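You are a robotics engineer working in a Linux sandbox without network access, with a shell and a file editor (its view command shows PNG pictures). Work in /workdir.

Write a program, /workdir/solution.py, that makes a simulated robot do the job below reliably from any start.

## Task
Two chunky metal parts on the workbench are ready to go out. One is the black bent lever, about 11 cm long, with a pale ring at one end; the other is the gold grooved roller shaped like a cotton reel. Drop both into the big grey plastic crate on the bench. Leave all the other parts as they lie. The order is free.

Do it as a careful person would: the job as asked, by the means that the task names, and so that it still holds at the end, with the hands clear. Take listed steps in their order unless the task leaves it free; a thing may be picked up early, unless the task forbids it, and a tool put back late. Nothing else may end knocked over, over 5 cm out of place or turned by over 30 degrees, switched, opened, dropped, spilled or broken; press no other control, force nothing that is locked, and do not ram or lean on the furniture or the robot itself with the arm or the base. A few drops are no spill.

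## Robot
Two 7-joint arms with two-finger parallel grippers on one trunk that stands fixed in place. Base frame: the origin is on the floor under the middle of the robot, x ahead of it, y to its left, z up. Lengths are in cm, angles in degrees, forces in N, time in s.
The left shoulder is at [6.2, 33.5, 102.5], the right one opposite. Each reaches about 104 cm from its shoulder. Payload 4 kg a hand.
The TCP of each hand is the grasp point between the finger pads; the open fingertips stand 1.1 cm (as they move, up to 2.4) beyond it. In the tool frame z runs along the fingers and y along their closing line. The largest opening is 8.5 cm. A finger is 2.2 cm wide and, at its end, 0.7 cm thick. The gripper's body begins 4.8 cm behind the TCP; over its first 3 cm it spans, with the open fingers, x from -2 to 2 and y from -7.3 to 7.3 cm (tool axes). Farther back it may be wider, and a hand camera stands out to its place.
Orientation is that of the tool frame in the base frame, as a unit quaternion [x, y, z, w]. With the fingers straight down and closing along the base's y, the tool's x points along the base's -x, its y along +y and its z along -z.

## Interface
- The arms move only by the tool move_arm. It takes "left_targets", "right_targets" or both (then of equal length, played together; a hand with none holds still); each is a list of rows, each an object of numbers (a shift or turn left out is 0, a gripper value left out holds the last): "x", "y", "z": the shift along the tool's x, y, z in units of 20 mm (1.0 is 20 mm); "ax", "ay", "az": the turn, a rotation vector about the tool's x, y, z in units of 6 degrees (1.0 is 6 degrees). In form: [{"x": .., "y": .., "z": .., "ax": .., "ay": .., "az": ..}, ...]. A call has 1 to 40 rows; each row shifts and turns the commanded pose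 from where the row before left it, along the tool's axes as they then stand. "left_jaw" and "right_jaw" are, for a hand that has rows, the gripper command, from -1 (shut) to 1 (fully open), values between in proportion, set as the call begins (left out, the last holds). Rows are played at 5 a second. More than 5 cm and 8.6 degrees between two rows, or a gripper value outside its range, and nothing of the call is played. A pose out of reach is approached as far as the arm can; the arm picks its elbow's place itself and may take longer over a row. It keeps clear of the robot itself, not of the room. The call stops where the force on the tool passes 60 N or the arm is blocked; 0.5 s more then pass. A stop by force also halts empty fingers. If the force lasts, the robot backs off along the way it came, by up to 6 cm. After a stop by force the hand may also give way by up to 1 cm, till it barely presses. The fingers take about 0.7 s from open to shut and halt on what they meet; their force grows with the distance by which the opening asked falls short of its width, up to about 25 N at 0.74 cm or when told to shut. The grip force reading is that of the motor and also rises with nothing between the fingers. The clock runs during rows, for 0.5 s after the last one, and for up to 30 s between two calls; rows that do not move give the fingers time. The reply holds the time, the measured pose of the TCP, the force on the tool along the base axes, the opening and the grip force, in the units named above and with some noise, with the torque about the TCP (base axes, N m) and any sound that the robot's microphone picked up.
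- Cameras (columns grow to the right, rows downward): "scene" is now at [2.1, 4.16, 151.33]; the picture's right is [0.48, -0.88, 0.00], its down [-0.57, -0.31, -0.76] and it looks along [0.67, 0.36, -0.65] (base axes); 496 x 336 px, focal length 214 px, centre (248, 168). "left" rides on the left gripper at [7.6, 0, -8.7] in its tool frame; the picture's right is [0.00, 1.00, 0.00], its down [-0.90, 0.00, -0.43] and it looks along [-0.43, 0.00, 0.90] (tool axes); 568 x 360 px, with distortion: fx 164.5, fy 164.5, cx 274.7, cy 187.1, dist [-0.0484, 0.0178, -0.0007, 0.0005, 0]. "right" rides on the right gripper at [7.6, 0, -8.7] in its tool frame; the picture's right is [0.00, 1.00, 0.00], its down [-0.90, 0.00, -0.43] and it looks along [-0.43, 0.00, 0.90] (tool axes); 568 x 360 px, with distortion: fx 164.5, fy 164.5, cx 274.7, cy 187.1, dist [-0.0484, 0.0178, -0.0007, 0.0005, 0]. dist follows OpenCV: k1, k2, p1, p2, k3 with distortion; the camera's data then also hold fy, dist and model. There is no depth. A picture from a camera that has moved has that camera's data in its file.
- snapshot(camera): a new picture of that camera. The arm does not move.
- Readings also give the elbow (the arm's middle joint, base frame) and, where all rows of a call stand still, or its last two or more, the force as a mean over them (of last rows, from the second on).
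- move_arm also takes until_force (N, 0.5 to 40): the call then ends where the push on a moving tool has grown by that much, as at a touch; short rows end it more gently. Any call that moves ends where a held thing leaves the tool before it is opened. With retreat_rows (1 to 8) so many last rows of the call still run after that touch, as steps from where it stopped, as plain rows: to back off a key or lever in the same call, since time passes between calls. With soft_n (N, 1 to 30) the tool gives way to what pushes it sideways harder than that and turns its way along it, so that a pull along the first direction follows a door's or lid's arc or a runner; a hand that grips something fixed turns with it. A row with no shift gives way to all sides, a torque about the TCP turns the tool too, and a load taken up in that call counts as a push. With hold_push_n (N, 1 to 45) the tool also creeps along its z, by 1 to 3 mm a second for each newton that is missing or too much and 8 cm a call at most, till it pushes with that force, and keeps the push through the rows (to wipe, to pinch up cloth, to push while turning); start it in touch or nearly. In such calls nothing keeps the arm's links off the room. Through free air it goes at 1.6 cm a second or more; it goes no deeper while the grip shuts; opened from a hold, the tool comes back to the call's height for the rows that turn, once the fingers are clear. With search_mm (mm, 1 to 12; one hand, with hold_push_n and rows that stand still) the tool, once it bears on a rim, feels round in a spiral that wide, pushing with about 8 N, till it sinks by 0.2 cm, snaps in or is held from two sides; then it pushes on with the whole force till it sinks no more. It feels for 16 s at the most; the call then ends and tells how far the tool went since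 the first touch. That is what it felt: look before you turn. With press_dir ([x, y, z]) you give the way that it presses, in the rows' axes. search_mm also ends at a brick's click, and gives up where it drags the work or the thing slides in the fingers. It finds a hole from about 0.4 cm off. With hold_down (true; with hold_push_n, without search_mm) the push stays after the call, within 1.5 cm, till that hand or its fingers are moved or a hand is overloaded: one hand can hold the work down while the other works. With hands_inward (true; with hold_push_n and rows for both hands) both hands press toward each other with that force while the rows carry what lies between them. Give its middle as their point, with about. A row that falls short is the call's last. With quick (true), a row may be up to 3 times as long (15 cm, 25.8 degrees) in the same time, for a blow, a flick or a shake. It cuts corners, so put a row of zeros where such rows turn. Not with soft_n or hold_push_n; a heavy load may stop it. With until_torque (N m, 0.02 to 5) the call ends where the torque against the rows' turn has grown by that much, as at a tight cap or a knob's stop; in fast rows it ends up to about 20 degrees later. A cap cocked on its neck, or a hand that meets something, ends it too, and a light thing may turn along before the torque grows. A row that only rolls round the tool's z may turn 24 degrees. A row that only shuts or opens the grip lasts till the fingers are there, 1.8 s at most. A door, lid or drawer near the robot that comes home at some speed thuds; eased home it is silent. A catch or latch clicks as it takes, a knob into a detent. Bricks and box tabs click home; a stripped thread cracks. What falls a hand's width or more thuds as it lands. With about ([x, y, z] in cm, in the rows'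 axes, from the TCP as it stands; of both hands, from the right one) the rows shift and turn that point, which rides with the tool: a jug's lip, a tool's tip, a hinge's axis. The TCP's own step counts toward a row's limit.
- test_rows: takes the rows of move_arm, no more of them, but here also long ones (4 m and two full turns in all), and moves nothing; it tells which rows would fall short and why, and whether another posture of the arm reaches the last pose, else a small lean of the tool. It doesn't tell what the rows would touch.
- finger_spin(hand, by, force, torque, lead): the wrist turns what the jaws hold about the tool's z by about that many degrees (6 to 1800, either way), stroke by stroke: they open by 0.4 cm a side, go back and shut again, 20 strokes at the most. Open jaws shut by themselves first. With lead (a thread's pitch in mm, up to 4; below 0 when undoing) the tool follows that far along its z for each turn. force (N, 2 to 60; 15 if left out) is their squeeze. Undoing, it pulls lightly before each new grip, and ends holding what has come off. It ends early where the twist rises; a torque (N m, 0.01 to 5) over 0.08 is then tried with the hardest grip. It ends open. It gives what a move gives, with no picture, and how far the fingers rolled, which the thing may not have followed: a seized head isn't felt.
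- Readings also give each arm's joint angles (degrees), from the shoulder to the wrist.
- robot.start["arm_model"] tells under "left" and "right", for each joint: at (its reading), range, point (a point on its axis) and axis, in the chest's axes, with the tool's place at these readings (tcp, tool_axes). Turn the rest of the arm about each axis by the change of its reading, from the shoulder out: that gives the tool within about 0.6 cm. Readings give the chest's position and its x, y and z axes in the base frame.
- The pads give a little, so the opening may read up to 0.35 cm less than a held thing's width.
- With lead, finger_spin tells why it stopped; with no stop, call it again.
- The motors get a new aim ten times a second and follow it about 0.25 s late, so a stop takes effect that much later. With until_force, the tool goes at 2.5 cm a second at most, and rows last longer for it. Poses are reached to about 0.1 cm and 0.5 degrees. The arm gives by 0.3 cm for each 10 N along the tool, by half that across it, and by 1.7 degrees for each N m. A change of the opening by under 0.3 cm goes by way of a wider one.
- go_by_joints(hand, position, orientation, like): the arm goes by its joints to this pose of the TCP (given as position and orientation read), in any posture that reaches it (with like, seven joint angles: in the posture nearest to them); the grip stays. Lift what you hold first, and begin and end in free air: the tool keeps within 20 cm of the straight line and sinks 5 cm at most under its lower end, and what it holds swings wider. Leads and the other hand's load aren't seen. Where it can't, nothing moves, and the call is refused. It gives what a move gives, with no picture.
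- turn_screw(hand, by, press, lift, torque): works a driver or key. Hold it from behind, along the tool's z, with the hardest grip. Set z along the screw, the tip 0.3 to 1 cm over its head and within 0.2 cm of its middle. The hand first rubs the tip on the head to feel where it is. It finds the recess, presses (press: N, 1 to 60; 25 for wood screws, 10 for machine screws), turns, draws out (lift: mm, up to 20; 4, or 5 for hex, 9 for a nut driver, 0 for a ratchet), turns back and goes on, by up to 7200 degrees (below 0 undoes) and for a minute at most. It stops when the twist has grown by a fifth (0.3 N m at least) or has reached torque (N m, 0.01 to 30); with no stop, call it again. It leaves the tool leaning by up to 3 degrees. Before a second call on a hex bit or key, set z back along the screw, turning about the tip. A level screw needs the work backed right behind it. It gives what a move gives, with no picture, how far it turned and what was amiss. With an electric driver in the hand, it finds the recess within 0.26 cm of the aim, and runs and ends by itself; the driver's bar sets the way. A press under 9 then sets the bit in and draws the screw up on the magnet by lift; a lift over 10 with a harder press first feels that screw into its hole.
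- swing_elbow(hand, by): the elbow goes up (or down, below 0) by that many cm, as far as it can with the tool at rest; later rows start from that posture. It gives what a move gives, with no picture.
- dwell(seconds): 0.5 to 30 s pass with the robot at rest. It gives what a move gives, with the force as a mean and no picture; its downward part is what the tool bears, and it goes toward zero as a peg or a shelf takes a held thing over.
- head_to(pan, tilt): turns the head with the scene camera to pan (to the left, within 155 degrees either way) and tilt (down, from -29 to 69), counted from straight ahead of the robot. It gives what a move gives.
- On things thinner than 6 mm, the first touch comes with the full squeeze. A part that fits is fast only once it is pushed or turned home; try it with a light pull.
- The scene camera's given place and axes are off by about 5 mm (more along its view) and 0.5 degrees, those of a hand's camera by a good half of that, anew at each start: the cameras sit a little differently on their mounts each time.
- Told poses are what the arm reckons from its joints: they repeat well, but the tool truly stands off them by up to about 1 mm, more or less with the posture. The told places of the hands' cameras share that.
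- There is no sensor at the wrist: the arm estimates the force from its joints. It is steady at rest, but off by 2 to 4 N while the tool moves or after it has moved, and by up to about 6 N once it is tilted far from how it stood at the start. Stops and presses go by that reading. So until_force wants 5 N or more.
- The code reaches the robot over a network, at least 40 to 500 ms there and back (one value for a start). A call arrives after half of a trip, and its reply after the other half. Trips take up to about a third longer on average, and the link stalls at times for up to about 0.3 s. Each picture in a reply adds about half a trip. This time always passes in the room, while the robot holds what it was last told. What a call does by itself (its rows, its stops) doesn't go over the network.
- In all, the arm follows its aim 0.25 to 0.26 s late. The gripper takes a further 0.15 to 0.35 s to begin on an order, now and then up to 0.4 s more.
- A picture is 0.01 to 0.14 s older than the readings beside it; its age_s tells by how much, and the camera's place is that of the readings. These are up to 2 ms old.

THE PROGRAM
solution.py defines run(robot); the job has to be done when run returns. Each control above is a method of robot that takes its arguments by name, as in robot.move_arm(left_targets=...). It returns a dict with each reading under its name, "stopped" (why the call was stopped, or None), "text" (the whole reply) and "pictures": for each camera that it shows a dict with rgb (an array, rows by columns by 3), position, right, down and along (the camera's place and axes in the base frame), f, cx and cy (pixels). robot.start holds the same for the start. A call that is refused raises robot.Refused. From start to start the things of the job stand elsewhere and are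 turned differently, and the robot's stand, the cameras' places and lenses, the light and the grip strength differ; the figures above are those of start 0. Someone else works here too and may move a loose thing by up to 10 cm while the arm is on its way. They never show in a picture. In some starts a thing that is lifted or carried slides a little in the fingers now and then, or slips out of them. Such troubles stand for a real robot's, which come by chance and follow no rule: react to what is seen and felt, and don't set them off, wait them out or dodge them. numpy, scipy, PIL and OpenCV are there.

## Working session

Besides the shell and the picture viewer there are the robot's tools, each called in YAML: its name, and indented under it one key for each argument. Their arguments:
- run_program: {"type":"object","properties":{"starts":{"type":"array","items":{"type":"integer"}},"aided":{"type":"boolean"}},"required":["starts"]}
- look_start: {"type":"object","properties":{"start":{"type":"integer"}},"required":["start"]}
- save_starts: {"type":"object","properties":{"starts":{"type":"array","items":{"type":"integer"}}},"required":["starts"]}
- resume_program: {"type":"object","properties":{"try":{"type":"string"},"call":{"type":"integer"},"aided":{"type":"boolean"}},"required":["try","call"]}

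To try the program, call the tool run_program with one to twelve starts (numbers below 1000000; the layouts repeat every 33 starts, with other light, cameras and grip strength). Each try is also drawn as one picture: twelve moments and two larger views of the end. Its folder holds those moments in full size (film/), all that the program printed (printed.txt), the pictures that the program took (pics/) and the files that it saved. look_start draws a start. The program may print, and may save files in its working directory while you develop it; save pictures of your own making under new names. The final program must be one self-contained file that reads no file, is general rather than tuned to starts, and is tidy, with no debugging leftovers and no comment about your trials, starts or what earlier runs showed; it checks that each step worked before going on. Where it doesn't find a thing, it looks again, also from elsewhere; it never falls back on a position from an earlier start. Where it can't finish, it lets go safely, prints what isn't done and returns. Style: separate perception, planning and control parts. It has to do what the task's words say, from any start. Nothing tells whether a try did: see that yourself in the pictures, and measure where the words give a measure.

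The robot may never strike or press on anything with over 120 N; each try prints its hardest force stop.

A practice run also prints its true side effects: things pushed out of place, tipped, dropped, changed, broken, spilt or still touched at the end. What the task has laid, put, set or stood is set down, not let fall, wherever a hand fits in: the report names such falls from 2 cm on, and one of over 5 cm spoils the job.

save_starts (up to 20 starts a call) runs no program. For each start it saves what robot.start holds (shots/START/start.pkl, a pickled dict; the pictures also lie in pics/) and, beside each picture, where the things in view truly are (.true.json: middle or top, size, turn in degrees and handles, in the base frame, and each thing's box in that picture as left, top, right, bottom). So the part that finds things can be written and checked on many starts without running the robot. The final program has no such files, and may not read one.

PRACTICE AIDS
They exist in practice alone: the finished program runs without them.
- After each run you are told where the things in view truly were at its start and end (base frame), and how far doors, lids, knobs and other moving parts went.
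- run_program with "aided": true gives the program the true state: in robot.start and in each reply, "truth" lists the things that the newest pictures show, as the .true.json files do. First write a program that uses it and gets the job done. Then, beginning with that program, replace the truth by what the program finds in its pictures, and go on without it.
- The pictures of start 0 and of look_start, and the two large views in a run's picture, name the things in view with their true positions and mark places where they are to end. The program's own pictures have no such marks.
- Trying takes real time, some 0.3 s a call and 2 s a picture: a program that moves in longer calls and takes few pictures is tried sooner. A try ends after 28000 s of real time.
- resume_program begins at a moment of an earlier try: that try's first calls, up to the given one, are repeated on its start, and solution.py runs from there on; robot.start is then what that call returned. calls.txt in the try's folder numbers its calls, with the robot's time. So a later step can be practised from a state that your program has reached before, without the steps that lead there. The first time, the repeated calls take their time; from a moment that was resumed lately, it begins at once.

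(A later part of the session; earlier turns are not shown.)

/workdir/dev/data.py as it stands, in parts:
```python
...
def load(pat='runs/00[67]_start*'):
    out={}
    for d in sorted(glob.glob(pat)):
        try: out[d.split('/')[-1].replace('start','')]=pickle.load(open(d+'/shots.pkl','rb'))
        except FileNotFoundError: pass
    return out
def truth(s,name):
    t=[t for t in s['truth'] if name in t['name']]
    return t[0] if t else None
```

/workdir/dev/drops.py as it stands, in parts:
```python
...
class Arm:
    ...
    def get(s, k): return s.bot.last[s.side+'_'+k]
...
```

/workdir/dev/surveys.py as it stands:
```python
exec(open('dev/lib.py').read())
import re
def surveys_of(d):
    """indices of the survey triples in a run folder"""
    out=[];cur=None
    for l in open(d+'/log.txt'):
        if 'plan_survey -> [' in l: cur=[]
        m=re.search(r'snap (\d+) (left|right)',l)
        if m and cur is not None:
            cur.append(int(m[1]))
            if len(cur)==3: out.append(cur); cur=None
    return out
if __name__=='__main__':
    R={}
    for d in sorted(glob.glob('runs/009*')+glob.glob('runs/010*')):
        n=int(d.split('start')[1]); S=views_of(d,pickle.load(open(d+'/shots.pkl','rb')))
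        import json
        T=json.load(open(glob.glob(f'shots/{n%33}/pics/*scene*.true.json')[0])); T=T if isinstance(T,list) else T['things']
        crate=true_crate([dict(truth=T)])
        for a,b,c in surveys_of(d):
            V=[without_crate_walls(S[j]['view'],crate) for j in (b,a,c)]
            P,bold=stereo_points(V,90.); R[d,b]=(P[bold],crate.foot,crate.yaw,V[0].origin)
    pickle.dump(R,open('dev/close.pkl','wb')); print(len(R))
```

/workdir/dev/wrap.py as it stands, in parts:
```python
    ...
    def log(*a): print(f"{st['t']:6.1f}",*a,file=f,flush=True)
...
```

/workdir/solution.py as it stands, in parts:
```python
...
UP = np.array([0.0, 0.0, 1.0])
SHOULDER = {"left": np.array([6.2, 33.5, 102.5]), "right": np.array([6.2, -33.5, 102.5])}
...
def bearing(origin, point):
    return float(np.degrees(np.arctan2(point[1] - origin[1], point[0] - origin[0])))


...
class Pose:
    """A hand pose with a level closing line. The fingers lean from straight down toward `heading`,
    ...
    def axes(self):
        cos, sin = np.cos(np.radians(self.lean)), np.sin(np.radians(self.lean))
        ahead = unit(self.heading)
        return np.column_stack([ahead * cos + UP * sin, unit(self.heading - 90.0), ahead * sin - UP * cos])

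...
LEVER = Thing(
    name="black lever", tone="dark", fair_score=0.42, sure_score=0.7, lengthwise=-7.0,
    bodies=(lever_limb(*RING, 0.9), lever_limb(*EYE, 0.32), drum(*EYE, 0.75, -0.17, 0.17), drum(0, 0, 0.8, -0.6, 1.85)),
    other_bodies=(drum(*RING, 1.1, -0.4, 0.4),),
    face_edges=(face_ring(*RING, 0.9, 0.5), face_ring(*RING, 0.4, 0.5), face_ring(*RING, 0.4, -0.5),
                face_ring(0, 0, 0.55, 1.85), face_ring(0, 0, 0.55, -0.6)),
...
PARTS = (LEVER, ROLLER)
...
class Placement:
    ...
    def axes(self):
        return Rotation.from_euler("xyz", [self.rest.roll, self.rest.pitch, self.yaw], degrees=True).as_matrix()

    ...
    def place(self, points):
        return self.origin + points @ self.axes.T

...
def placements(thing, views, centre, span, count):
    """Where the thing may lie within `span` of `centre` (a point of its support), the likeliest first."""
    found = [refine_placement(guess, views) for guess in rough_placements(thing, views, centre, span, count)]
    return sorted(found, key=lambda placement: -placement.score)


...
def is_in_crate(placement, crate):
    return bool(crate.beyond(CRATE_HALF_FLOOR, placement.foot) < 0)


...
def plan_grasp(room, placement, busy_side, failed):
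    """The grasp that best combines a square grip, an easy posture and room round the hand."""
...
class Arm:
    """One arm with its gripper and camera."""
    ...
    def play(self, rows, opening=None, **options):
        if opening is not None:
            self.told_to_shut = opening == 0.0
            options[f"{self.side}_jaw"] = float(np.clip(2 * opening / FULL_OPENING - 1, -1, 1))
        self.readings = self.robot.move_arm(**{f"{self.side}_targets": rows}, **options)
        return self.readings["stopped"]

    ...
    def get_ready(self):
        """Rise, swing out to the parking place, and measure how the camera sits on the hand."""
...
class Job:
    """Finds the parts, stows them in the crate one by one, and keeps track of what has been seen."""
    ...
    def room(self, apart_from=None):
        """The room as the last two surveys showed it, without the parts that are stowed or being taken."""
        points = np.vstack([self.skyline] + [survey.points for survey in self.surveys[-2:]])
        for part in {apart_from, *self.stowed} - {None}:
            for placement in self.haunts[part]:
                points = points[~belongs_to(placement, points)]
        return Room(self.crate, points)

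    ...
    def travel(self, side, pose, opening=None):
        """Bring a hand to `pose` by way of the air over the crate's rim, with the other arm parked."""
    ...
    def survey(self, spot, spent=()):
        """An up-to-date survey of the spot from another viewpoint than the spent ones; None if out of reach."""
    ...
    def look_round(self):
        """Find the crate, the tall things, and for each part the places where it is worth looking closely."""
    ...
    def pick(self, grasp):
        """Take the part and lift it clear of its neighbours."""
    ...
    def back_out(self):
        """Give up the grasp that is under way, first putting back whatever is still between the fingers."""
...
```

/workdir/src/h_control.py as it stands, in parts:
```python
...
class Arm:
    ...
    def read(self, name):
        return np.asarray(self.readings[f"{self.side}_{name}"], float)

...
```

View /workdir/pics/t171.png

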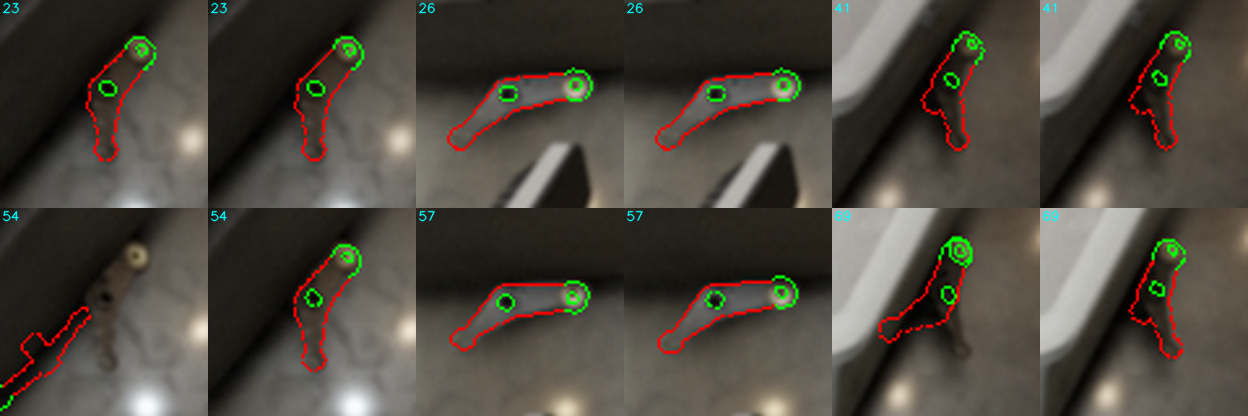

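```bash
cd /workdir && cat dev/drop.py; cat > dev/count.py <<'E'
exec(open('dev/surveys.py').read().split("if __name__")[0])
import collections,os
C=collections.Counter()
for d in sorted(glob.glob('runs/*')):
    if not os.path.exists(d+'/shots.pkl') or not os.path.exists(d+'/log.txt'): continue
    T=surveys_of(d)
    if not T: continue
    S=pickle.load(open(d+'/shots.pkl','rb'))
    C[d[5:8],bool(S[T[0][0]]['truth'])]+=len(T)
print(C)
print(truth(pickle.load(open('runs/014_start3/shots.pkl','rb'))[14],'lever'))
print(sorted({t['name'] for t in pickle.load(open('runs/014_start3/shots.pkl','rb'))[14]['truth']}))
E
python dev/count.py; df -h . | tail -1; free -g | head -2
```

```text
# ---- development: let each part go once on the way
_carry=Job.carry
def carry(self,grasp):
    done=self.__dict__.setdefault('dropped',set()); part=grasp.placement.thing
    if part not in done:
        done.add(part); arm=self.arms[grasp.side]; room=self.room(apart_from=part)
        rng=np.random.default_rng(int(abs(self.robot.start['pictures']['scene']['rgb'].sum()))+len(done))
        gate,last=plan_carry(room,grasp,arm.pose,plan_release(room,grasp,self.stowed.values()))
        s=rng.uniform(0.1,1.3)
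        arm.follow([blend(arm.side,arm.pose,gate,s)] if s<1 else [gate,blend(arm.side,gate,last,s-1)])
        arm.play([{'az':1.0,'ax':rng.uniform(-1,1),'y':rng.uniform(-.5,.5)}]*3,6.0); arm.set_opening(0.0)
        raise Setback("test drop")
    return _carry(self,grasp)
Job.carry=carry
Counter({('019', False): 127, ('014', True): 95, ('012', False): 61, ('013', True): 58, ('010', False): 42, ('016', True): 33, ('009', False): 22, ('015', True): 18, ('017', True): 13, ('018', True): 8})
{'name': 'bell crank lever', 'centre': [72.1, -7.1, 91.1], 'size': [3.6, 10.6, 2.8], 'yaw': -90.0, 'tilt': 15, 'foot_top_z': [89.1, 93.0]}
['10 mm nylon spacer', '22 mm lock nut', 'bell crank lever', 'big ball stud', 'black flanged bush', 'brown flanged bush', 'cable clamp pin', 'grooved roller', 'lipped nylon washer', 'nylon end cap', 'ribbed rubber bush', 'scuffed nylon washer', 'small ball stud', 'spacer ring']
/dev/vda        252G  4.8G   77G   6% /
               total        used        free      shared  buff/cache   available
Mem:               3           0           1           0           1           3
```

```bash
cd /workdir && cat > dev/collect.py <<'E'

# ---- development: scatter the parts and take surveys from several sides (aided)
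def _true(job,part):
    name='lever' if part is LEVER else 'roller'
    return job.known.get(name)
def do(self):
    self.known={}
    pic=Arm.picture
    def picture(arm):
        r=arm.robot.snapshot(camera=arm.side)
        for t in r.get('truth',[]):
            for n in ('lever','roller'):
                if n in t['name'] and t['name'] in('bell crank lever','grooved roller'): self.known[n]=np.array(t['centre'])
        return r['pictures'][arm.side]
    Arm.picture=picture
    try:
        for arm in self.arms.values(): arm.get_ready()
        self.look_round()
        rng=np.random.default_rng(int(abs(self.robot.start['pictures']['scene']['rgb'].sum())))
        for cycle in range(3):
            for part in PARTS:
                try:
                    self.back_out()
                    c=_true(self,part)
                    if c is None or c[2]<80: continue
                    s=self.survey(c); c=_true(self,part); c=np.array([*c[:2],self.crate.foot[2]])
                    found=placements(part,s.views,c,1.6,2)[0]
                    if is_in_crate(found,self.crate): continue
                    self.haunts[part].append(found)
                    grasp=plan_grasp(self.room(apart_from=part),found,self.busy_side,self.failed_grasps)
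                    if grasp is None: continue
                    self.missed.append(found)
                    self.pick(grasp); arm=self.arms[grasp.side]
                    side=np.sign((c-self.crate.foot)@self.crate.axes[:,0])
                    out=[rng.uniform(26,38),rng.uniform(24,26),rng.uniform(-13,13)][cycle]
                    foot=self.crate.place(np.array([side*out,rng.uniform(-7,7),0]))
                    heading=bearing(SHOULDER[arm.side],foot)
                    pose=Pose(foot+UP*(22 if cycle else 10),heading,20.)
                    self.travel(arm.side,pose)
                    v=arm.axes.T@(-side*self.crate.axes[:,0])*(0.4 if cycle==1 else 0)
                    arm.play([{'az':1.0,'ax':rng.uniform(-.5,.5),'x':v[0],'y':v[1],'z':v[2]}]*3,6.0); self.grasp=None
                    self.known['lever' if part is LEVER else 'roller']=foot
                    spent=[]
                    for k in range(3):
                        s=self.survey(_true(self,part),spent)
                        if s: spent.append(s)
                except (Setback,self.robot.Refused) as e: print(part.name,e)
    finally: Arm.picture=pic
Job.do=do
E
cat src/*.py dev/collect.py dev/wrap.py > solution.py
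```

```text
(no output)
```

run_program:
  starts: [1011,1012,1013,1014,1016,1017,1018,1019,1022,997]
  aided: true

```text
start 1011: the program ran to its end; ended at 342 s after 230 calls; force stops 0; side effects: bell crank on the floor; picture: runs/020_start1011/film.png
truly, at the start (base frame, cm): bell crank lever middle [77.1, 2.9, 91.1], turned -90.0 degrees; spares box top [54.0, 34.0, 90.4], turned -90.0 degrees; grooved roller middle [76.3, -23.0, 91.0], turned 79.0 degrees; grey tote middle [54.0, 34.0, 99.0], turned -90.0 degrees
truly, at the end (base frame, cm): bell crank lever middle [39.9, -1.1, 1.7], turned -57.0 degrees; spares box top [54.0, 34.0, 90.4], turned -90.0 degrees; grooved roller middle [52.6, 30.7, 91.8], turned -42.0 degrees; vice tommy bar middle [34.0, 80.0, 94.0], slid to 0.0 (shut -6.6, open 4.6); vice screw middle [34.3, 81.0, 94.0], turned to 0.0 degrees (shut -2700.0, open 4140.0); vice jaw middle [41.9, 81.0, 95.3], slid to 0.0 (shut -3.0, open 4.6); steel mounting plate middle [50.0, 61.0, 90.4], turned -90.0 degrees
truly, parts that move: vice tommy bar slides from -66 (shut) to 46 (open) mm: 0 at the start, 0 to 0 on the way, 0 at the end; vice screw turns from -2700 (shut) to 4140 (open) degrees: 0 at the start, 0 to 0 on the way, 0 at the end; vice jaw slides from -30 (shut) to 46 (open) mm: 0 at the start, 0 to 0 on the way, 0 at the end; press lever turns from 0 (shut) to 150 (open) degrees: -0 at the start, -0 to -0 on the way, -0 at the end; press ram slides from 0 (shut) to 68 (open) mm: -0 at the start, -0 to -0 on the way, -0 at the end; blue coil spring end slides from 0 (shut) to 34 (open) mm: -0 at the start, -0 to -0 on the way, -0 at the end; gold coil spring end slides from 0 (shut) to 39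 (open) mm: -0 at the start, -0 to -0 on the way, -0 at the end; silver coil spring end slides from 0 (shut) to 36 (open) mm: -0 at the start, -0 to -0 on the way, -0 at the end
gold roller the arm fell short
Not done: the black lever was not seen in the crate.
Not done: the gold roller was not seen in the crate.

start 1012: the program ran to its end; ended at 451 s after 267 calls; force stops 0; side effects: none; picture: runs/020_start1012/film.png
truly, at the start (base frame, cm): bell crank lever middle [72.1, 2.9, 91.1], turned -90.0 degrees; spares box top [49.0, 34.0, 90.4], turned -90.0 degrees; grooved roller middle [58.9, -7.7, 91.0], turned 47.0 degrees; blue coil spring end middle [69.0, -32.5, 95.1], slid to -0.0 (shut 0.0, open 3.4); grey tote middle [49.0, 34.0, 99.0], turned -90.0 degrees; blue coil spring middle [69.0, -32.5, 91.7], turned -90.0 degrees; ribbed rubber bush middle [66.9, -10.0, 90.8], turned -90.0 degrees; ribbed rubber bush middle [66.8, -7.7, 90.8], turned -43.0 degrees
truly, at the end (base frame, cm): bell crank lever middle [42.7, 21.1, 91.5], turned -6.0 degrees; spares box top [49.0, 34.0, 90.4], turned -90.0 degrees; grooved roller middle [42.4, -3.0, 91.0], turned -152.0 degrees; vice jaw middle [36.9, 81.0, 95.3], slid to 0.0 (shut -3.0, open 4.6); vice tommy bar middle [29.0, 80.0, 94.0], slid to 0.0 (shut -6.6, open 4.6); vice screw middle [29.3, 81.0, 94.0], turned to 0.0 degrees (shut -2700.0, open 4140.0); steel mounting plate middle [45.0, 61.0, 90.4], turned -90.0 degrees
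truly, parts that move: blue coil spring end slides from 0 (shut) to 34 (open) mm: -0 at the start, -0 to -0 on the way, -0 at the end; vice jaw slides from -30 (shut) to 46 (open) mm: 0 at the start, 0 to 0 on the way, 0 at the end; vice tommy bar slides from -66 (shut) to 46 (open) mm: 0 at the start, 0 to 0 on the way, 0 at the end; vice screw turns from -2700 (shut) to 4140 (open) degrees: 0 at the start, 0 to 0 on the way, 0 at the end; tester power button slides from 0 (shut) to 3 (open) mm: -0 at the start, -0 to -0 on the way, -0 at the end; tester reset button slides from 0 (shut) to 3 (open) mm: -0 at the start, -0 to -0 on the way, -0 at the end; press lever turns from 0 (shut) to 150 (open) degrees: -0 at the start, -0 to -0 on the way, -0 at the end; press ram slides from 0 (shut) to 68 (open) mm: -0 at the start, -0 to -0 on the way, -0 at the end
gold roller the arm fell short
gold roller the arm fell short
Not done: the black lever was not seen in the crate.
Not done: the gold roller was not seen in the crate.

start 1013: the program ran to its end; ended at 357 s after 239 calls; force stops 0; side effects: none; picture: runs/020_start1013/film.png
truly, at the start (base frame, cm): bell crank lever middle [77.1, -2.1, 91.1], turned -90.0 degrees; spares box top [54.0, 29.0, 90.4], turned -90.0 degrees; grooved roller middle [70.9, -23.5, 91.0], turned 18.0 degrees; grey tote middle [54.0, 29.0, 99.0], turned -90.0 degrees
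truly, at the end (base frame, cm): bell crank lever middle [47.9, 15.0, 92.1], turned -169.0 degrees; spares box top [54.0, 29.0, 90.4], turned -90.0 degrees; grooved roller middle [50.7, 5.7, 91.3], turned -65.0 degrees; vice tommy bar middle [34.0, 75.0, 94.0], slid to 0.0 (shut -6.6, open 4.6); vice screw middle [34.3, 76.0, 94.0], turned to 0.0 degrees (shut -2700.0, open 4140.0); vice jaw middle [41.9, 76.0, 95.3], slid to 0.0 (shut -3.0, open 4.6); steel mounting plate middle [50.0, 56.0, 90.4], turned -90.0 degrees
truly, parts that move: vice tommy bar slides from -66 (shut) to 46 (open) mm: 0 at the start, 0 to 0 on the way, 0 at the end; vice screw turns from -2700 (shut) to 4140 (open) degrees: 0 at the start, 0 to 0 on the way, 0 at the end; vice jaw slides from -30 (shut) to 46 (open) mm: 0 at the start, 0 to 0 on the way, 0 at the end; press ram slides from 0 (shut) to 68 (open) mm: -0 at the start, -0 to -0 on the way, -0 at the end; press lever turns from 0 (shut) to 150 (open) degrees: -0 at the start, -0 to -0 on the way, -0 at the end; blue coil spring end slides from 0 (shut) to 34 (open) mm: -0 at the start, -0 to -0 on the way, -0 at the end; gold coil spring end slides from 0 (shut) to 39 (open) mm: -0 at the start, -0 to -0 on the way, -0 at the end
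black lever the fingers met something on the way down
gold roller the fingers did not close on it
Not done: the black lever was not seen in the crate.
Not done: the gold roller was not seen in the crate.

start 1014: the program did not end by itself; ended at 277 s after 197 calls; force stops 0; side effects: bell crank on the floor; picture: runs/020_start1014/film.png
truly, at the start (base frame, cm): bell crank lever middle [77.1, -2.1, 91.1], turned -90.0 degrees; spares box top [54.0, 29.0, 90.4], turned -90.0 degrees; grooved roller middle [78.5, 10.7, 91.0], turned 132.0 degrees; grey tote middle [54.0, 29.0, 99.0], turned -90.0 degrees; blue coil spring end middle [74.0, -37.5, 95.1], slid to -0.0 (shut 0.0, open 3.4); blue coil spring middle [74.0, -37.5, 91.7], turned -90.0 degrees
truly, at the end (base frame, cm): grooved roller middle [61.0, 0.9, 91.0], turned 101.0 degrees; ribbed rubber bush middle [71.9, -10.1, 90.8], turned -70.0 degrees; 22 mm lock nut middle [72.1, -7.0, 90.5], turned -12.0 degrees; spacer ring middle [72.1, -4.5, 90.3], turned -90.0 degrees; ribbed rubber bush middle [71.8, -12.7, 90.8], turned -43.0 degrees; ribbed rubber bush middle [71.9, -15.0, 90.8], turned -90.0 degrees; grey tote middle [54.0, 29.0, 99.0], turned -90.0 degrees; 10 mm nylon spacer middle [76.4, -7.1, 90.5], turned -90.0 degrees; nylon end cap middle [76.5, -9.5, 90.6], turned -90.0 degrees; black flanged bush middle [77.0, -11.7, 90.4], turned -90.0 degrees; brown flanged bush middle [77.0, -13.4, 90.4], turned -20.0 degrees; square slide pad middle [80.3, -6.7, 90.4], turned -86.0 degrees; scuffed nylon washer middle [80.1, -10.1, 90.1], turned -90.0 degrees; lipped nylon washer middle [79.9, -13.0, 90.1], turned -90.0 degrees; cup washer middle [79.1, -18.2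, 90.8], turned -88.0 degrees; big ball stud middle [80.1, -15.0, 90.7], turned -87.0 degrees
truly, parts that move: blue coil spring end slides from 0 (shut) to 34 (open) mm: -0 at the start, -0 to -0 on the way, -0 at the end; vice tommy bar slides from -66 (shut) to 46 (open) mm: 0 at the start, 0 to 0 on the way, 0 at the end; vice screw turns from -2700 (shut) to 4140 (open) degrees: 0 at the start, 0 to 0 on the way, 0 at the end; vice jaw slides from -30 (shut) to 46 (open) mm: 0 at the start, 0 to 0 on the way, 0 at the end; press ram slides from 0 (shut) to 68 (open) mm: -0 at the start, -0 to -0 on the way, -0 at the end; press lever turns from 0 (shut) to 150 (open) degrees: -0 at the start, -0 to -0 on the way, -0 at the end; gold coil spring end slides from 0 (shut) to 39 (open) mm: -0 at the start, -0 to -0 on the way, -0 at the end; gauge lifting lever turns from 0 (shut) to 42 (open) degrees: -0 at the start, -0 to -0 on the way, -0 at the end

start 1016: the program ran to its end; ended at 387 s after 267 calls; force stops 0; side effects: none; picture: runs/020_start1016/film.png
truly, at the start (base frame, cm): bell crank lever middle [82.1, -2.1, 91.1], turned -90.0 degrees; spares box top [59.0, 29.0, 90.4], turned -90.0 degrees; grooved roller middle [75.4, -25.4, 91.0], turned 167.0 degrees; grey tote middle [59.0, 29.0, 99.0], turned -90.0 degrees
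truly, at the end (base frame, cm): bell crank lever middle [47.4, 5.5, 91.7], turned 5.0 degrees; grooved roller middle [70.0, -14.7, 91.0], turned 151.0 degrees; vice tommy bar middle [39.0, 75.0, 94.0], slid to 0.0 (shut -6.6, open 4.6); vice screw middle [39.3, 76.0, 94.0], turned to 0.0 degrees (shut -2700.0, open 4140.0); vice jaw middle [46.9, 76.0, 95.3], slid to 0.0 (shut -3.0, open 4.6)
truly, parts that move: vice tommy bar slides from -66 (shut) to 46 (open) mm: 0 at the start, 0 to 0 on the way, 0 at the end; vice screw turns from -2700 (shut) to 4140 (open) degrees: 0 at the start, 0 to 0 on the way, 0 at the end; vice jaw slides from -30 (shut) to 46 (open) mm: 0 at the start, 0 to 0 on the way, 0 at the end; blue coil spring end slides from 0 (shut) to 34 (open) mm: -0 at the start, -0 to -0 on the way, -0 at the end; gold coil spring end slides from 0 (shut) to 39 (open) mm: -0 at the start, -0 to -0 on the way, -0 at the end; silver coil spring end slides from 0 (shut) to 36 (open) mm: -0 at the start, -0 to -0 on the way, -0 at the end; tester power button slides from 0 (shut) to 3 (open) mm: -0 at the start, -0 to -0 on the way, -0 at the end; tester reset button slides from 0 (shut) to 3 (open) mm: -0 at the start, -0 to -0 on the way, -0 at the end
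black lever the arm fell short
gold roller the arm fell short
Not done: the black lever was not seen in the crate.
Not done: the gold roller was not seen in the crate.

start 1017: the program ran to its end; ended at 226 s after 145 calls; force stops 0; side effects: bell crank on the floor; picture: runs/020_start1017/film.png
truly, at the start (base frame, cm): bell crank lever middle [82.1, -2.1, 91.1], turned -90.0 degrees; grooved roller middle [73.2, 2.1, 91.0], turned -14.0 degrees; grey tote middle [59.0, 29.0, 99.0], turned -90.0 degrees
truly, at the end (base frame, cm): bell crank lever middle [48.0, -10.9, 1.1], turned 99.0 degrees; grooved roller middle [56.3, 7.3, 91.4], turned -5.0 degrees; vice tommy bar middle [39.0, 75.0, 94.0], slid to 0.0 (shut -6.6, open 4.6); vice screw middle [39.3, 76.0, 94.0], turned to 0.0 degrees (shut -2700.0, open 4140.0); vice jaw middle [46.9, 76.0, 95.3], slid to 0.0 (shut -3.0, open 4.6)
truly, parts that move: vice tommy bar slides from -66 (shut) to 46 (open) mm: 0 at the start, 0 to 0 on the way, 0 at the end; vice screw turns from -2700 (shut) to 4140 (open) degrees: 0 at the start, 0 to 0 on the way, 0 at the end; vice jaw slides from -30 (shut) to 46 (open) mm: 0 at the start, 0 to 0 on the way, 0 at the end; press ram slides from 0 (shut) to 68 (open) mm: -0 at the start, -0 to -0 on the way, -0 at the end; blue coil spring end slides from 0 (shut) to 34 (open) mm: -0 at the start, -0 to -0 on the way, -0 at the end; gold coil spring end slides from 0 (shut) to 39 (open) mm: -0 at the start, -0 to -0 on the way, -0 at the end; silver coil spring end slides from 0 (shut) to 36 (open) mm: -0 at the start, -0 to -0 on the way, -0 at the end; gauge lifting lever turns from 0 (shut) to 42 (open) degrees: -0 at the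 start, -0 to -0 on the way, -0 at the end
black lever stopped in row 3 (right hand): the held thing left the tool; the commanded pose is now the measured one
gold roller the fingers did not close on it
gold roller the arm fell short
Not done: the black lever was not seen in the crate.
Not done: the gold roller was not seen in the crate.

start 1018: the program ran to its end; ended at 293 s after 210 calls; force stops 0; side effects: none; picture: runs/020_start1018/film.png
truly, at the start (base frame, cm): bell crank lever middle [77.1, -2.1, 91.1], turned -90.0 degrees; spares box top [54.0, 29.0, 90.4], turned -90.0 degrees; grooved roller middle [79.0, -27.9, 91.0], turned 105.0 degrees; grey tote middle [54.0, 29.0, 99.0], turned -90.0 degrees
truly, at the end (base frame, cm): bell crank lever middle [43.4, -1.0, 91.7], turned 153.0 degrees; grooved roller middle [55.9, 3.1, 91.0], turned 100.0 degrees; vice tommy bar middle [34.0, 75.0, 94.0], slid to 0.0 (shut -6.6, open 4.6); vice jaw middle [41.9, 76.0, 95.3], slid to 0.0 (shut -3.0, open 4.6); steel mounting plate middle [50.0, 56.0, 90.4], turned -90.0 degrees
truly, parts that move: vice tommy bar slides from -66 (shut) to 46 (open) mm: 0 at the start, 0 to 0 on the way, 0 at the end; vice screw turns from -2700 (shut) to 4140 (open) degrees: 0 at the start, 0 to 0 on the way, 0 at the end; vice jaw slides from -30 (shut) to 46 (open) mm: 0 at the start, 0 to 0 on the way, 0 at the end; press ram slides from 0 (shut) to 68 (open) mm: -0 at the start, -0 to -0 on the way, -0 at the end; press lever turns from 0 (shut) to 150 (open) degrees: -0 at the start, -0 to -0 on the way, -0 at the end; blue coil spring end slides from 0 (shut) to 34 (open) mm: -0 at the start, -0 to -0 on the way, -0 at the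 end; gold coil spring end slides from 0 (shut) to 39 (open) mm: -0 at the start, -0 to -0 on the way, -0 at the end; silver coil spring end slides from 0 (shut) to 36 (open) mm: -0 at the start, -0 to -0 on the way, -0 at the end
black lever it slipped as it was lifted
gold roller stopped in row 3 (right hand): the held thing left the tool; the commanded pose is now the measured one
black lever it slipped as it was lifted
gold roller it slipped as it was lifted
Not done: the black lever was not seen in the crate.
Not done: the gold roller was not seen in the crate.

start 1019: the program ran to its end; ended at 445 s after 282 calls; force stops 0; side effects: none; picture: runs/020_start1019/film.png
truly, at the start (base frame, cm): bell crank lever middle [77.1, -7.1, 91.1], turned -90.0 degrees; spares box top [54.0, 24.0, 90.4], turned -90.0 degrees; grooved roller middle [71.1, -30.8, 91.0], turned -72.0 degrees; grey tote middle [54.0, 24.0, 99.0], turned -90.0 degrees
truly, at the end (base frame, cm): 
truly, parts that move: vice tommy bar slides from -66 (shut) to 46 (open) mm: 0 at the start, 0 to 0 on the way, 0 at the end; vice screw turns from -2700 (shut) to 4140 (open) degrees: 0 at the start, 0 to 0 on the way, 0 at the end; vice jaw slides from -30 (shut) to 46 (open) mm: 0 at the start, 0 to 0 on the way, 0 at the end; press ram slides from 0 (shut) to 68 (open) mm: -0 at the start, -0 to -0 on the way, -0 at the end; press lever turns from 0 (shut) to 150 (open) degrees: -0 at the start, -0 to -0 on the way, -0 at the end; blue coil spring end slides from 0 (shut) to 34 (open) mm: -0 at the start, -0 to -0 on the way, -0 at the end; gold coil spring end slides from 0 (shut) to 39 (open) mm: -0 at the start, -0 to -0 on the way, -0 at the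 end; silver coil spring end slides from 0 (shut) to 36 (open) mm: -0 at the start, -0 to -0 on the way, -0 at the end
gold roller the arm fell short
Not done: the black lever was not seen in the crate.
Not done: the gold roller was not seen in the crate.

start 1022: the program ran to its end; ended at 390 s after 249 calls; force stops 0; side effects: none; picture: runs/020_start1022/film.png
truly, at the start (base frame, cm): bell crank lever middle [72.1, 2.9, 91.1], turned -90.0 degrees; spares box top [49.0, 34.0, 90.4], turned -90.0 degrees; grooved roller middle [74.1, -26.0, 91.0], turned -168.0 degrees; grey tote middle [49.0, 34.0, 99.0], turned -90.0 degrees
truly, at the end (base frame, cm): bell crank lever middle [54.3, 0.5, 91.1], turned 171.0 degrees; spares box top [49.0, 34.0, 90.4], turned -90.0 degrees; grooved roller middle [59.5, 10.8, 91.3], turned -3.0 degrees; vice jaw middle [36.9, 81.0, 95.3], slid to 0.0 (shut -3.0, open 4.6); vice tommy bar middle [29.0, 80.0, 94.0], slid to 0.0 (shut -6.6, open 4.6); vice screw middle [29.3, 81.0, 94.0], turned to 0.0 degrees (shut -2700.0, open 4140.0); steel mounting plate middle [45.0, 61.0, 90.4], turned -90.0 degrees
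truly, parts that move: vice jaw slides from -30 (shut) to 46 (open) mm: 0 at the start, 0 to 0 on the way, 0 at the end; vice tommy bar slides from -66 (shut) to 46 (open) mm: 0 at the start, 0 to 0 on the way, 0 at the end; vice screw turns from -2700 (shut) to 4140 (open) degrees: 0 at the start, 0 to 0 on the way, 0 at the end; press lever turns from 0 (shut) to 150 (open) degrees: -0 at the start, -0 to -0 on the way, -0 at the end; press ram slides from 0 (shut) to 68 (open) mm: -0 at the start, -0 to -0 on the way, -0 at the end; blue coil spring end slides from 0 (shut) to 34 (open) mm: -0 at the start, -0 to -0 on the way, -0 at the end; gold coil spring end slides from 0 (shut) to 39 (open) mm: -0 at the start, -0 to -0 on the way, -0 at the end; tester power button slides from 0 (shut) to 3 (open) mm: -0 at the start, -0 to -0 on the way, -0 at the end
gold roller the fingers did not close on it
black lever the arm fell short
gold roller the arm fell short
Not done: the black lever was not seen in the crate.
Not done: the gold roller was not seen in the crate.

start 997: the program ran to its end; ended at 364 s after 257 calls; force stops 0; side effects: none; picture: runs/020_start997/film.png
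truly, at the start (base frame, cm): bell crank lever middle [77.1, 2.9, 91.1], turned -90.0 degrees; spares box top [54.0, 34.0, 90.4], turned -90.0 degrees; grooved roller middle [72.3, 9.8, 91.0], turned -80.0 degrees; grey tote middle [54.0, 34.0, 99.0], turned -90.0 degrees; blue coil spring end middle [74.0, -32.5, 95.1], slid to -0.0 (shut 0.0, open 3.4); blue coil spring middle [74.0, -32.5, 91.7], turned -90.0 degrees
truly, at the end (base frame, cm): bell crank lever middle [44.6, 9.0, 91.3], turned 111.0 degrees; grooved roller middle [70.2, -9.8, 91.0], turned -49.0 degrees; vice tommy bar middle [34.0, 80.0, 94.0], slid to 0.0 (shut -6.6, open 4.6); vice screw middle [34.3, 81.0, 94.0], turned to 0.0 degrees (shut -2700.0, open 4140.0); vice jaw middle [41.9, 81.0, 95.3], slid to 0.0 (shut -3.0, open 4.6); steel mounting plate middle [50.0, 61.0, 90.4], turned -90.0 degrees
truly, parts that move: blue coil spring end slides from 0 (shut) to 34 (open) mm: -0 at the start, -0 to -0 on the way, -0 at the end; vice tommy bar slides from -66 (shut) to 46 (open) mm: 0 at the start, 0 to 0 on the way, 0 at the end; vice screw turns from -2700 (shut) to 4140 (open) degrees: 0 at the start, 0 to 0 on the way, 0 at the end; vice jaw slides from -30 (shut) to 46 (open) mm: 0 at the start, 0 to 0 on the way, 0 at the end; press ram slides from 0 (shut) to 68 (open) mm: -0 at the start, -0 to -0 on the way, -0 at the end; press lever turns from 0 (shut) to 150 (open) degrees: -0 at the start, -0 to -0 on the way, -0 at the end; gold coil spring end slides from 0 (shut) to 39 (open) mm: -0 at the start, -0 to -0 on the way, -0 at the end; silver coil spring end slides from 0 (shut) to 36 (open) mm: -0 at the start, -0 to -0 on the way, -0 at the end
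black lever the arm fell short
gold roller stopped in row 7 (right hand): the held thing left the tool; the commanded pose is now the measured one
Not done: the black lever was not seen in the crate.
Not done: the gold roller was not seen in the crate.
```

```bash
cd /workdir; tail -3 runs/020_start1014/printed.txt; tail -3 runs/020_start1014/log.txt | cut -c1-200; cat > dev/limits.py <<'E'
import glob,re,sys
import pickle
st=pickle.load(open('shots/0/start.pkl','rb')); print([j['range'] for j in st['arm_model']['left']['joints']] if 'joints' in st['arm_model']['left'] else st['arm_model']['left'])
for d in sorted(glob.glob('runs/020*')+glob.glob('runs/019*')):
    L=open(d+'/log.txt').read().split('\n'); last=-9
    for i,l in enumerate(L):
        m=re.search(r'J (\[.*?\])',l)
        if m and i>6:
            J=eval(m[1])
            if abs(J[0])>168 or abs(J[2])>168 or abs(J[4])>168 or abs(J[6])>168 or abs(J[5])>117 or abs(J[3])>140 or abs(J[3])<8:
                if i-last>25: print(d[5:],i,l[:120])
                last=i
E
python dev/limits.py; grep -B7 'RAISED the arm' runs/019_start169/log.txt | grep -v refine | cut -c1-170 | head -24
```

```text
 276.0 snap 58 left
 277.1    move_arm left [42.5, -6.1, 110.5] open 8.53 F [-1.0, 2.0, -2.0] J [75, 26, 21, 70, 19, 79, -78]  
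 277.1 snap 59 left
{'at': [24.69, 6.69, -8.02, 57.39, 1.08, 115.95, 147.82], 'range': [[-175.0, 175.0], [-126.0, 126.0], [-175.0, 175.0], [2.0, 145.0], [-175.0, 175.0], [-117.0, 117.0], [-175.0, 175.0]], 'point': [[6.0, 33.0, -12.84], [6.22, 33.49, 0.0], [8.72, 33.04, 20.89], [10.6, 31.48, 41.8], [26.12, 20.96, 50.94], [34.17, 15.87, 55.58], [34.17, 15.86, 38.83]], 'axis': [[0.0, 0.0, -1.0], [0.4176, 0.9086, 0.0], [0.1059, -0.0487, 0.9932], [0.5394, 0.8419, -0.0163], [0.7608, -0.479, 0.438], [0.5325, 0.8464, 0.0007], [0.0008, 0.0003, -1.0]], 'slides': [False, False, False, False, False, False, False], 'tcp': [34.18, 15.87, 24.63], 'tool_axes': [[-1.0, -0.0001, -0.0008], [-0.0001, 1.0, 0.0003], [0.0008, 0.0003, -1.0]]}
019_start169 224  231.0    move_arm left [50.8, -1.2, 116.0] open 8.51 F [0.0, -2.0, 0.0] J [173, -22, 116, 77, 28, 66, -17]  
019_start172 274  333.6    swing_elbow left [29.3, 65.0, 116.4] open 8.52 F [0.0, -3.0, -1.0] J [-175, 12, -131, 98, 15, 62, -12]  
020_start1011 222  260.9    move_arm right [47.0, 1.9, 116.0] open 4.03 F [0.0, 0.0, -1.0] J [176, -34, 90, 76, 55, 86, -53]  
020_start1011 255  294.9    move_arm right [49.3, 26.4, 111.7] open 2.62 F [1.0, 2.0, -0.0] J [54, 58, 25, 2, -24, 101, 0]  
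020_start1012 206  266.5    move_arm right [42.2, -4.3, 116.0] open 4.08 F [-0.0, 0.0, -2.0] J [175, -36, 96, 64, 35, 104, 25]  
020_start1012 328  426.9    move_arm right [50.2, 29.6, 114.6] open 2.64 F [0.0, 2.0, -2.0] J [55, 57, 0, 2, 0, 93, 0]  
020_start1016 290  314.9    move_arm right [53.0, 26.5, 113.9] open 2.68 F [-1.0, 0.0, -1.0] J [51, 56, -10, 3, 10, 94, 0]  
020_start1016 329  362.4    move_arm right [58.0, 37.8, 115.2] open 2.64 F [-2.0, 2.0, -1.0] J [53, 62, -26, 2, 26, 69, 0]  
020_start1017 168  183.3    move_arm right [56.4, 6.8, 93.8] open 4.81 F [-0.0, 3.0, 1.0] J [171, -48, 137, 93, -33, 30, 94]  
020_start1019 346  416.8    move_arm right [58.7, 20.9, 113.8] open 2.65 F [-1.0, -0.0, -1.0] J [46, 56, 33, 2, -32, 96, 1]  
020_start1022 269  312.9    move_arm right [48.5, 34.3, 114.5] open 2.89 F [0.0, 1.0, -0.0] J [58, 57, 0, 4, 0, 86, 0]  
020_start1022 309  364.7    move_arm right [48.0, 45.1, 115.5] open 2.7 F [-1.0, -0.0, 1.0] J [62, 62, 12, 3, -12, 67, 0]  
020_start997 289  309.9    move_arm right [54.5, 29.0, 114.7] open 2.51 F [0.0, 0.0, -1.0] J [52, 58, -11, 2, 11, 89, 0]  
 220.2 plan_survey -> [left, [<[52.8, -3.0, 110.7] h-38 l28>, <[57.6, -6.7, 110.7] h-38 l28>, <[61.3, -2.0, 110.7] h-38 l28>]] (0.1s)
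 226.1    move_arm left [44.9, 67.1, 116.1] open 8.51 F [-1.0, -2.0, 0.0] J [100, -27, 144, 62, -12, 89, 77]  
 231.0    move_arm left [50.8, -1.2, 116.0] open 8.51 F [0.0, -2.0, 0.0] J [173, -22, 116, 77, 28, 66, -17]  
 232.0    swing_elbow left [50.8, -1.2, 116.0] open 8.51 F [0.0, -2.0, -0.0] J [174, -22, 118, 77, 26, 66, -16]  
 233.7    move_arm left [52.9, -3.2, 110.6] open 8.51 F [1.0, -2.0, 0.0] J [176, -29, 115, 81, 37, 60, -24]  
 233.7 snap 48 left
 235.2    move_arm left [54.9, -4.8, 110.7] open 8.51 F [0.0, -2.0, -0.0] J [175, -44, 93, 76, 61, 75, -36]  
 235.2 find RAISED the arm fell short
 235.2 plan_survey -> [left, [<[52.8, -3.0, 110.7] h-38 l28>, <[57.6, -6.7, 110.7] h-38 l28>, <[61.3, -2.0, 110.7] h-38 l28>]] (0.1s)
 236.5    move_arm left [52.6, -3.0, 116.0] open 8.51 F [0.0, -1.0, 0.0] J [173, -40, 89, 73, 57, 80, -34]  
 237.6    move_arm left [50.7, -1.3, 116.0] open 8.51 F [1.0, -2.0, 1.0] J [168, -38, 86, 77, 55, 80, -35]  
 239.5    swing_elbow left [50.7, -1.4, 116.0] open 8.51 F [-0.0, -2.0, 0.0] J [174, -22, 116, 77, 28, 66, -18]  
 240.5    move_arm left [52.8, -3.1, 110.8] open 8.51 F [-0.0, -0.0, -0.0] J [176, -28, 116, 81, 36, 60, -23]  
 240.5 snap 49 left
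 242.0    move_arm left [55.4, -4.7, 110.9] open 8.51 F [-0.0, -0.0, 0.0] J [175, -44, 94, 75, 60, 75, -35]  
 242.0 find RAISED the arm fell short
 242.0 plan_survey -> [left, [<[52.8, -3.0, 110.7] h-38 l28>, <[57.6, -6.7, 110.7] h-38 l28>, <[61.3, -2.0, 110.7] h-38 l28>]] (0.1s)
 243.2    move_arm left [53.2, -3.0, 116.0] open 8.51 F [2.0, -0.0, 0.0] J [173, -40, 90, 72, 56, 80, -33]  
 244.2    move_arm left [50.6, -1.3, 116.0] open 8.51 F [1.0, -1.0, 1.0] J [168, -37, 87, 78, 54, 79, -35]  
 246.2    swing_elbow left [50.6, -1.3, 116.0] open 8.51 F [0.0, -1.0, 0.0] J [174, -22, 118, 77, 27, 66, -17]  
 247.3    move_arm left [52.9, -3.0, 110.8] open 8.51 F [0.0, -1.0, -1.0] J [176, -29, 115, 80, 36, 61, -24]  
 247.3 snap 50 left
 248.8    move_arm left [55.2, -4.7, 110.8] open 8.51 F [0.0, -2.0, 0.0] J [175, -44, 94, 75, 60, 74, -35]  
 248.8 find RAISED the arm fell short
```

```bash
cd /workdir && cat > dev/limits.py <<'E'
import glob,re,sys
n=0
for d in sorted(glob.glob(sys.argv[1])):
    try: L=open(d+'/log.txt').read().split('\n')
    except: continue
    prev={}; n+=1
    for i,l in enumerate(L):
        m=re.search(r'(\w+) (left|right) (\[.*?\]).*J (\[.*?\])',l)
        if m and m[1]!='head_to':
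            J=eval(m[4]); p=prev.get(m[2])
            if i>8 and p and (abs(J[2])>90)!=(abs(p[1][2])>90) : print(d[5:],i,m[1],m[2],p[0],p[1][:3],'->',m[3],J[:3])
            prev[m[2]]=(m[3],J)
print(n)
E
python dev/limits.py 'runs/0[12][0-9]*'; cat runs/020_start1014/printed.txt | tail; tail -3 runs/020_start1014/calls.txt
```

```text
012_start152 172 move_arm right [30.6, -62.6, 128.5] [-50, -5, 0] -> [36.2, 20.7, 117.4] [-93, -46, -115]
012_start152 197 go_by_joints right [30.7, -62.6, 128.3] [-116, 30, -123] -> [30.7, -62.5, 128.5] [-53, -5, -2]
013_start4 292 move_arm right [71.1, -5.4, 115.8] [6, 51, -56] -> [32.7, -6.1, 116.0] [-73, 17, -133]
013_start4 346 go_by_joints right [30.7, -62.7, 128.5] [-116, 28, -121] -> [30.6, -62.6, 128.5] [-58, -5, -6]
013_start6 291 move_arm right [30.7, -62.6, 128.5] [-50, -5, 0] -> [36.9, 11.6, 117.0] [-81, -22, -108]
013_start6 306 go_by_joints right [31.0, -62.6, 128.7] [-114, 29, -122] -> [30.6, -62.6, 128.5] [-58, -5, -6]
014_start8 289 move_arm right [49.2, -28.2, 112.8] [-77, -11, -68] -> [59.7, -27.0, 94.6] [-140, -28, -128]
014_start8 297 move_arm right [57.1, -27.3, 100.0] [-130, -23, -117] -> [48.1, -28.4, 116.0] [-72, -13, -60]
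014_start8 311 move_arm right [44.3, -22.8, 116.8] [-30, -11, -38] -> [46.7, -21.8, 115.9] [-99, -30, -95]
014_start8 323 go_by_joints right [30.7, -62.5, 128.7] [-141, 13, -113] -> [30.6, -62.6, 128.5] [-56, -5, -4]
016_start3 220 move_arm left [36.1, 5.2, 116.9] [-40, -8, -86] -> [42.1, 4.5, 116.8] [-69, -17, -96]
016_start3 225 move_arm left [41.4, -1.4, 116.8] [-75, -24, -101] -> [30.8, 62.5, 128.7] [-43, -5, 6]
019_start169 213 swing_elbow left [37.0, 64.6, 116.1] [76, -57, 60] -> [37.0, 64.5, 116.1] [87, -17, 143]
019_start169 231 move_arm left [54.9, -4.8, 110.7] [175, -44, 93] -> [52.6, -3.0, 116.0] [173, -40, 89]
019_start169 233 swing_elbow left [50.7, -1.3, 116.0] [168, -38, 86] -> [50.7, -1.4, 116.0] [174, -22, 116]
019_start169 239 move_arm left [55.4, -4.7, 110.9] [175, -44, 94] -> [53.2, -3.0, 116.0] [173, -40, 90]
019_start169 241 swing_elbow left [50.6, -1.3, 116.0] [168, -37, 87] -> [50.6, -1.3, 116.0] [174, -22, 118]
019_start169 247 move_arm left [53.1, -3.0, 115.9] [173, -39, 91] -> [30.5, 62.6, 128.6] [58, -30, 52]
019_start169 520 move_arm right [26.4, 0.6, 116.1] [-16, -6, -83] -> [29.0, 1.5, 110.7] [-38, -11, -95]
019_start169 527 move_arm right [36.4, -2.7, 110.7] [-49, -8, -95] -> [33.7, -3.4, 116.1] [-21, -8, -70]
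019_start171 189 move_arm left [45.0, 62.1, 116.0] [-50, 20, 6] -> [16.3, -5.5, 116.4] [-78, -22, -158]
019_start171 245 move_arm left [44.7, 18.8, 115.9] [-102, -1, -118] -> [44.0, 38.2, 116.0] [-81, 29, -86]
019_start172 251 move_arm left [35.8, 103.4, 115.9] [-68, 46, 1] -> [46.0, -0.3, 115.8] [-85, -27, -103]
019_start172 279 move_arm left [34.5, 72.3, 110.8] [-175, -15, -102] -> [32.7, 73.5, 110.8] [-175, -25, -86]
019_start172 351 move_arm left [37.8, 44.0, 116.8] [-39, -13, -1] -> [45.8, -0.1, 116.4] [-84, -28, -100]
019_start172 395 go_by_joints left [30.5, 62.6, 128.3] [-149, 11, -115] -> [30.6, 62.6, 128.6] [-52, -5, -2]
019_start177 188 swing_elbow right [37.2, -2.1, 116.1] [-49, -28, -72] -> [37.2, -2.1, 116.1] [-43, -7, -93]
019_start177 222 go_by_joints right [31.1, -62.7, 128.4] [-114, 29, -122] -> [30.6, -62.6, 128.5] [-52, -5, -2]
020_start1011 202 swing_elbow right [41.5, -24.5, 115.9] [120, -49, 63] -> [41.5, -24.4, 115.9] [115, -13, 113]
020_start1011 222 move_arm right [40.8, 0.1, 115.8] [151, -8, 98] -> [47.0, 1.9, 116.0] [176, -34, 90]
020_start1012 195 move_arm right [26.9, 2.6, 115.9] [45, 2, -33] -> [46.3, -21.4, 115.9] [124, -31, 94]
020_start1012 236 move_arm right [42.2, -4.4, 115.8] [176, -37, 92] -> [23.2, -4.8, 116.1] [117, -12, 27]
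020_start1014 85 move_arm right [33.7, -5.7, 115.7] [-22, -9, -71] -> [36.5, -5.6, 110.6] [-46, -10, -91]
020_start1014 89 move_arm right [42.4, -5.0, 110.7] [-71, -17, -101] -> [43.0, -10.9, 110.6] [-60, -9, -89]
020_start1017 163 swing_elbow right [53.9, -20.5, 115.9] [123, -51, 85] -> [53.9, -20.6, 115.9] [144, -24, 151]
020_start1017 181 move_arm right [58.1, 11.8, 116.1] [175, -44, 98] -> [53.8, -20.5, 116.1] [129, -66, 63]
020_start1017 182 swing_elbow right [53.8, -20.5, 116.1] [129, -66, 63] -> [53.8, -20.5, 116.1] [143, -24, 149]
020_start1017 192 go_by_joints right [30.8, -62.7, 128.4] [78, 8, 143] -> [30.6, -62.6, 128.6] [-46, -5, 3]
020_start1018 219 move_arm right [27.7, -1.2, 116.0] [-12, -8, -75] -> [30.4, -0.6, 110.8] [-37, -10, -93]
020_start1018 228 move_arm right [35.0, -5.7, 116.0] [-43, 10, -111] -> [38.3, -2.4, 115.9] [-5, 18, -75]
020_start1019 242 swing_elbow right [49.5, -23.2, 115.9] [126, -37, 90] -> [49.5, -23.2, 115.9] [149, -17, 149]
020_start1019 251 move_arm right [43.7, -17.1, 115.9] [141, -9, 135] -> [21.8, -6.2, 115.9] [24, -15, -43]
71
195 276.1 s snapshot
196 277.1 s move_arm
197 277.2 s snapshot
```

```bash
cd /workdir && ls -la runs/020_start1014 runs/020_start1013 | head -30; tail -12 runs/020_start1014/log.txt | cut -c1-200; ls runs/020_start1014/pics | tail -4; dmesg 2>/dev/null | tail -5; cat /sys/fs/cgroup/memory.max /sys/fs/cgroup/memory.events /sys/fs/cgroup/memory.peak 2>/dev/null
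```

```text
runs/020_start1013:
total 43140
drwxr-xr-x  4 agent agent     4096 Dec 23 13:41 .
drwxr-xr-x 98 agent agent     4096 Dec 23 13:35 ..
-rw-r--r--  1 agent agent     4872 Jan  1  1970 calls.txt
drwxr-xr-x  2 agent agent     4096 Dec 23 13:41 film
-rw-r--r--  1 agent agent  1540089 Jan  1  1970 film.png
-rw-r--r--  1 agent agent    26243 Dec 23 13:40 log.txt
drwxr-xr-x  2 agent agent     4096 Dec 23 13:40 pics
-rw-r--r--  1 agent agent      204 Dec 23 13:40 printed.txt
-rw-r--r--  1 agent agent 42498239 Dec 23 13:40 shots.pkl
-rw-r--r--  1 agent agent    71659 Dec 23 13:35 solution.py

runs/020_start1014:
total 1652
drwxr-xr-x  4 agent agent    4096 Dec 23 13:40 .
drwxr-xr-x 98 agent agent    4096 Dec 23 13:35 ..
-rw-r--r--  1 agent agent    3974 Jan  1  1970 calls.txt
drwxr-xr-x  2 agent agent    4096 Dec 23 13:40 film
-rw-r--r--  1 agent agent 1567628 Jan  1  1970 film.png
-rw-r--r--  1 agent agent   20869 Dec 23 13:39 log.txt
drwxr-xr-x  2 agent agent    4096 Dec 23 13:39 pics
-rw-r--r--  1 agent agent       0 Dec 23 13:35 printed.txt
-rw-r--r--  1 agent agent   71659 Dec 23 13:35 solution.py
 267.8    move_arm left [53.1, 5.0, 115.9] open 2.67 F [-1.0, -1.0, -2.0] J [32, 18, 3, 68, -2, 74, 2]  
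 268.7    move_arm left [54.4, 4.4, 111.9] open 2.67 F [1.0, -0.0, -3.0] J [33, 20, 3, 72, -1, 68, 1]  
 269.9    move_arm left [54.6, 6.8, 111.9] open 6.0 F [0.0, -2.0, -2.0] J [33, 18, 1, 76, 6, 66, 15]  ['thud']
 269.9 plan_survey -> [left, [<[34.8, -2.3, 110.6] h19 l28>, <[40.5, -0.4, 110.6] h19 l28>, <[42.4, -6.1, 110.6] h19 l28>]] (0.1s)
 271.2    move_arm left [53.7, 7.7, 116.0] open 6.0 F [1.0, 1.0, -1.0] J [24, 19, 0, 65, -6, 79, 22]  
 273.9    move_arm left [32.2, -3.1, 115.8] open 8.53 F [-1.0, 1.0, -2.0] J [87, 15, 20, 75, 23, 89, -87]  
 274.9    move_arm left [34.8, -2.3, 110.6] open 8.53 F [-0.0, 1.0, -2.0] J [84, 16, 20, 83, 23, 79, -87]  
 274.9 snap 57 left
 276.0    move_arm left [40.5, -0.4, 110.7] open 8.53 F [-0.0, 0.0, -4.0] J [76, 17, 21, 82, 21, 75, -79]  
 276.0 snap 58 left
 277.1    move_arm left [42.5, -6.1, 110.5] open 8.53 F [-1.0, 2.0, -2.0] J [75, 26, 21, 70, 19, 79, -78]  
 277.1 snap 59 left
226_left.json
226_left.png
228_left.json
228_left.png
```

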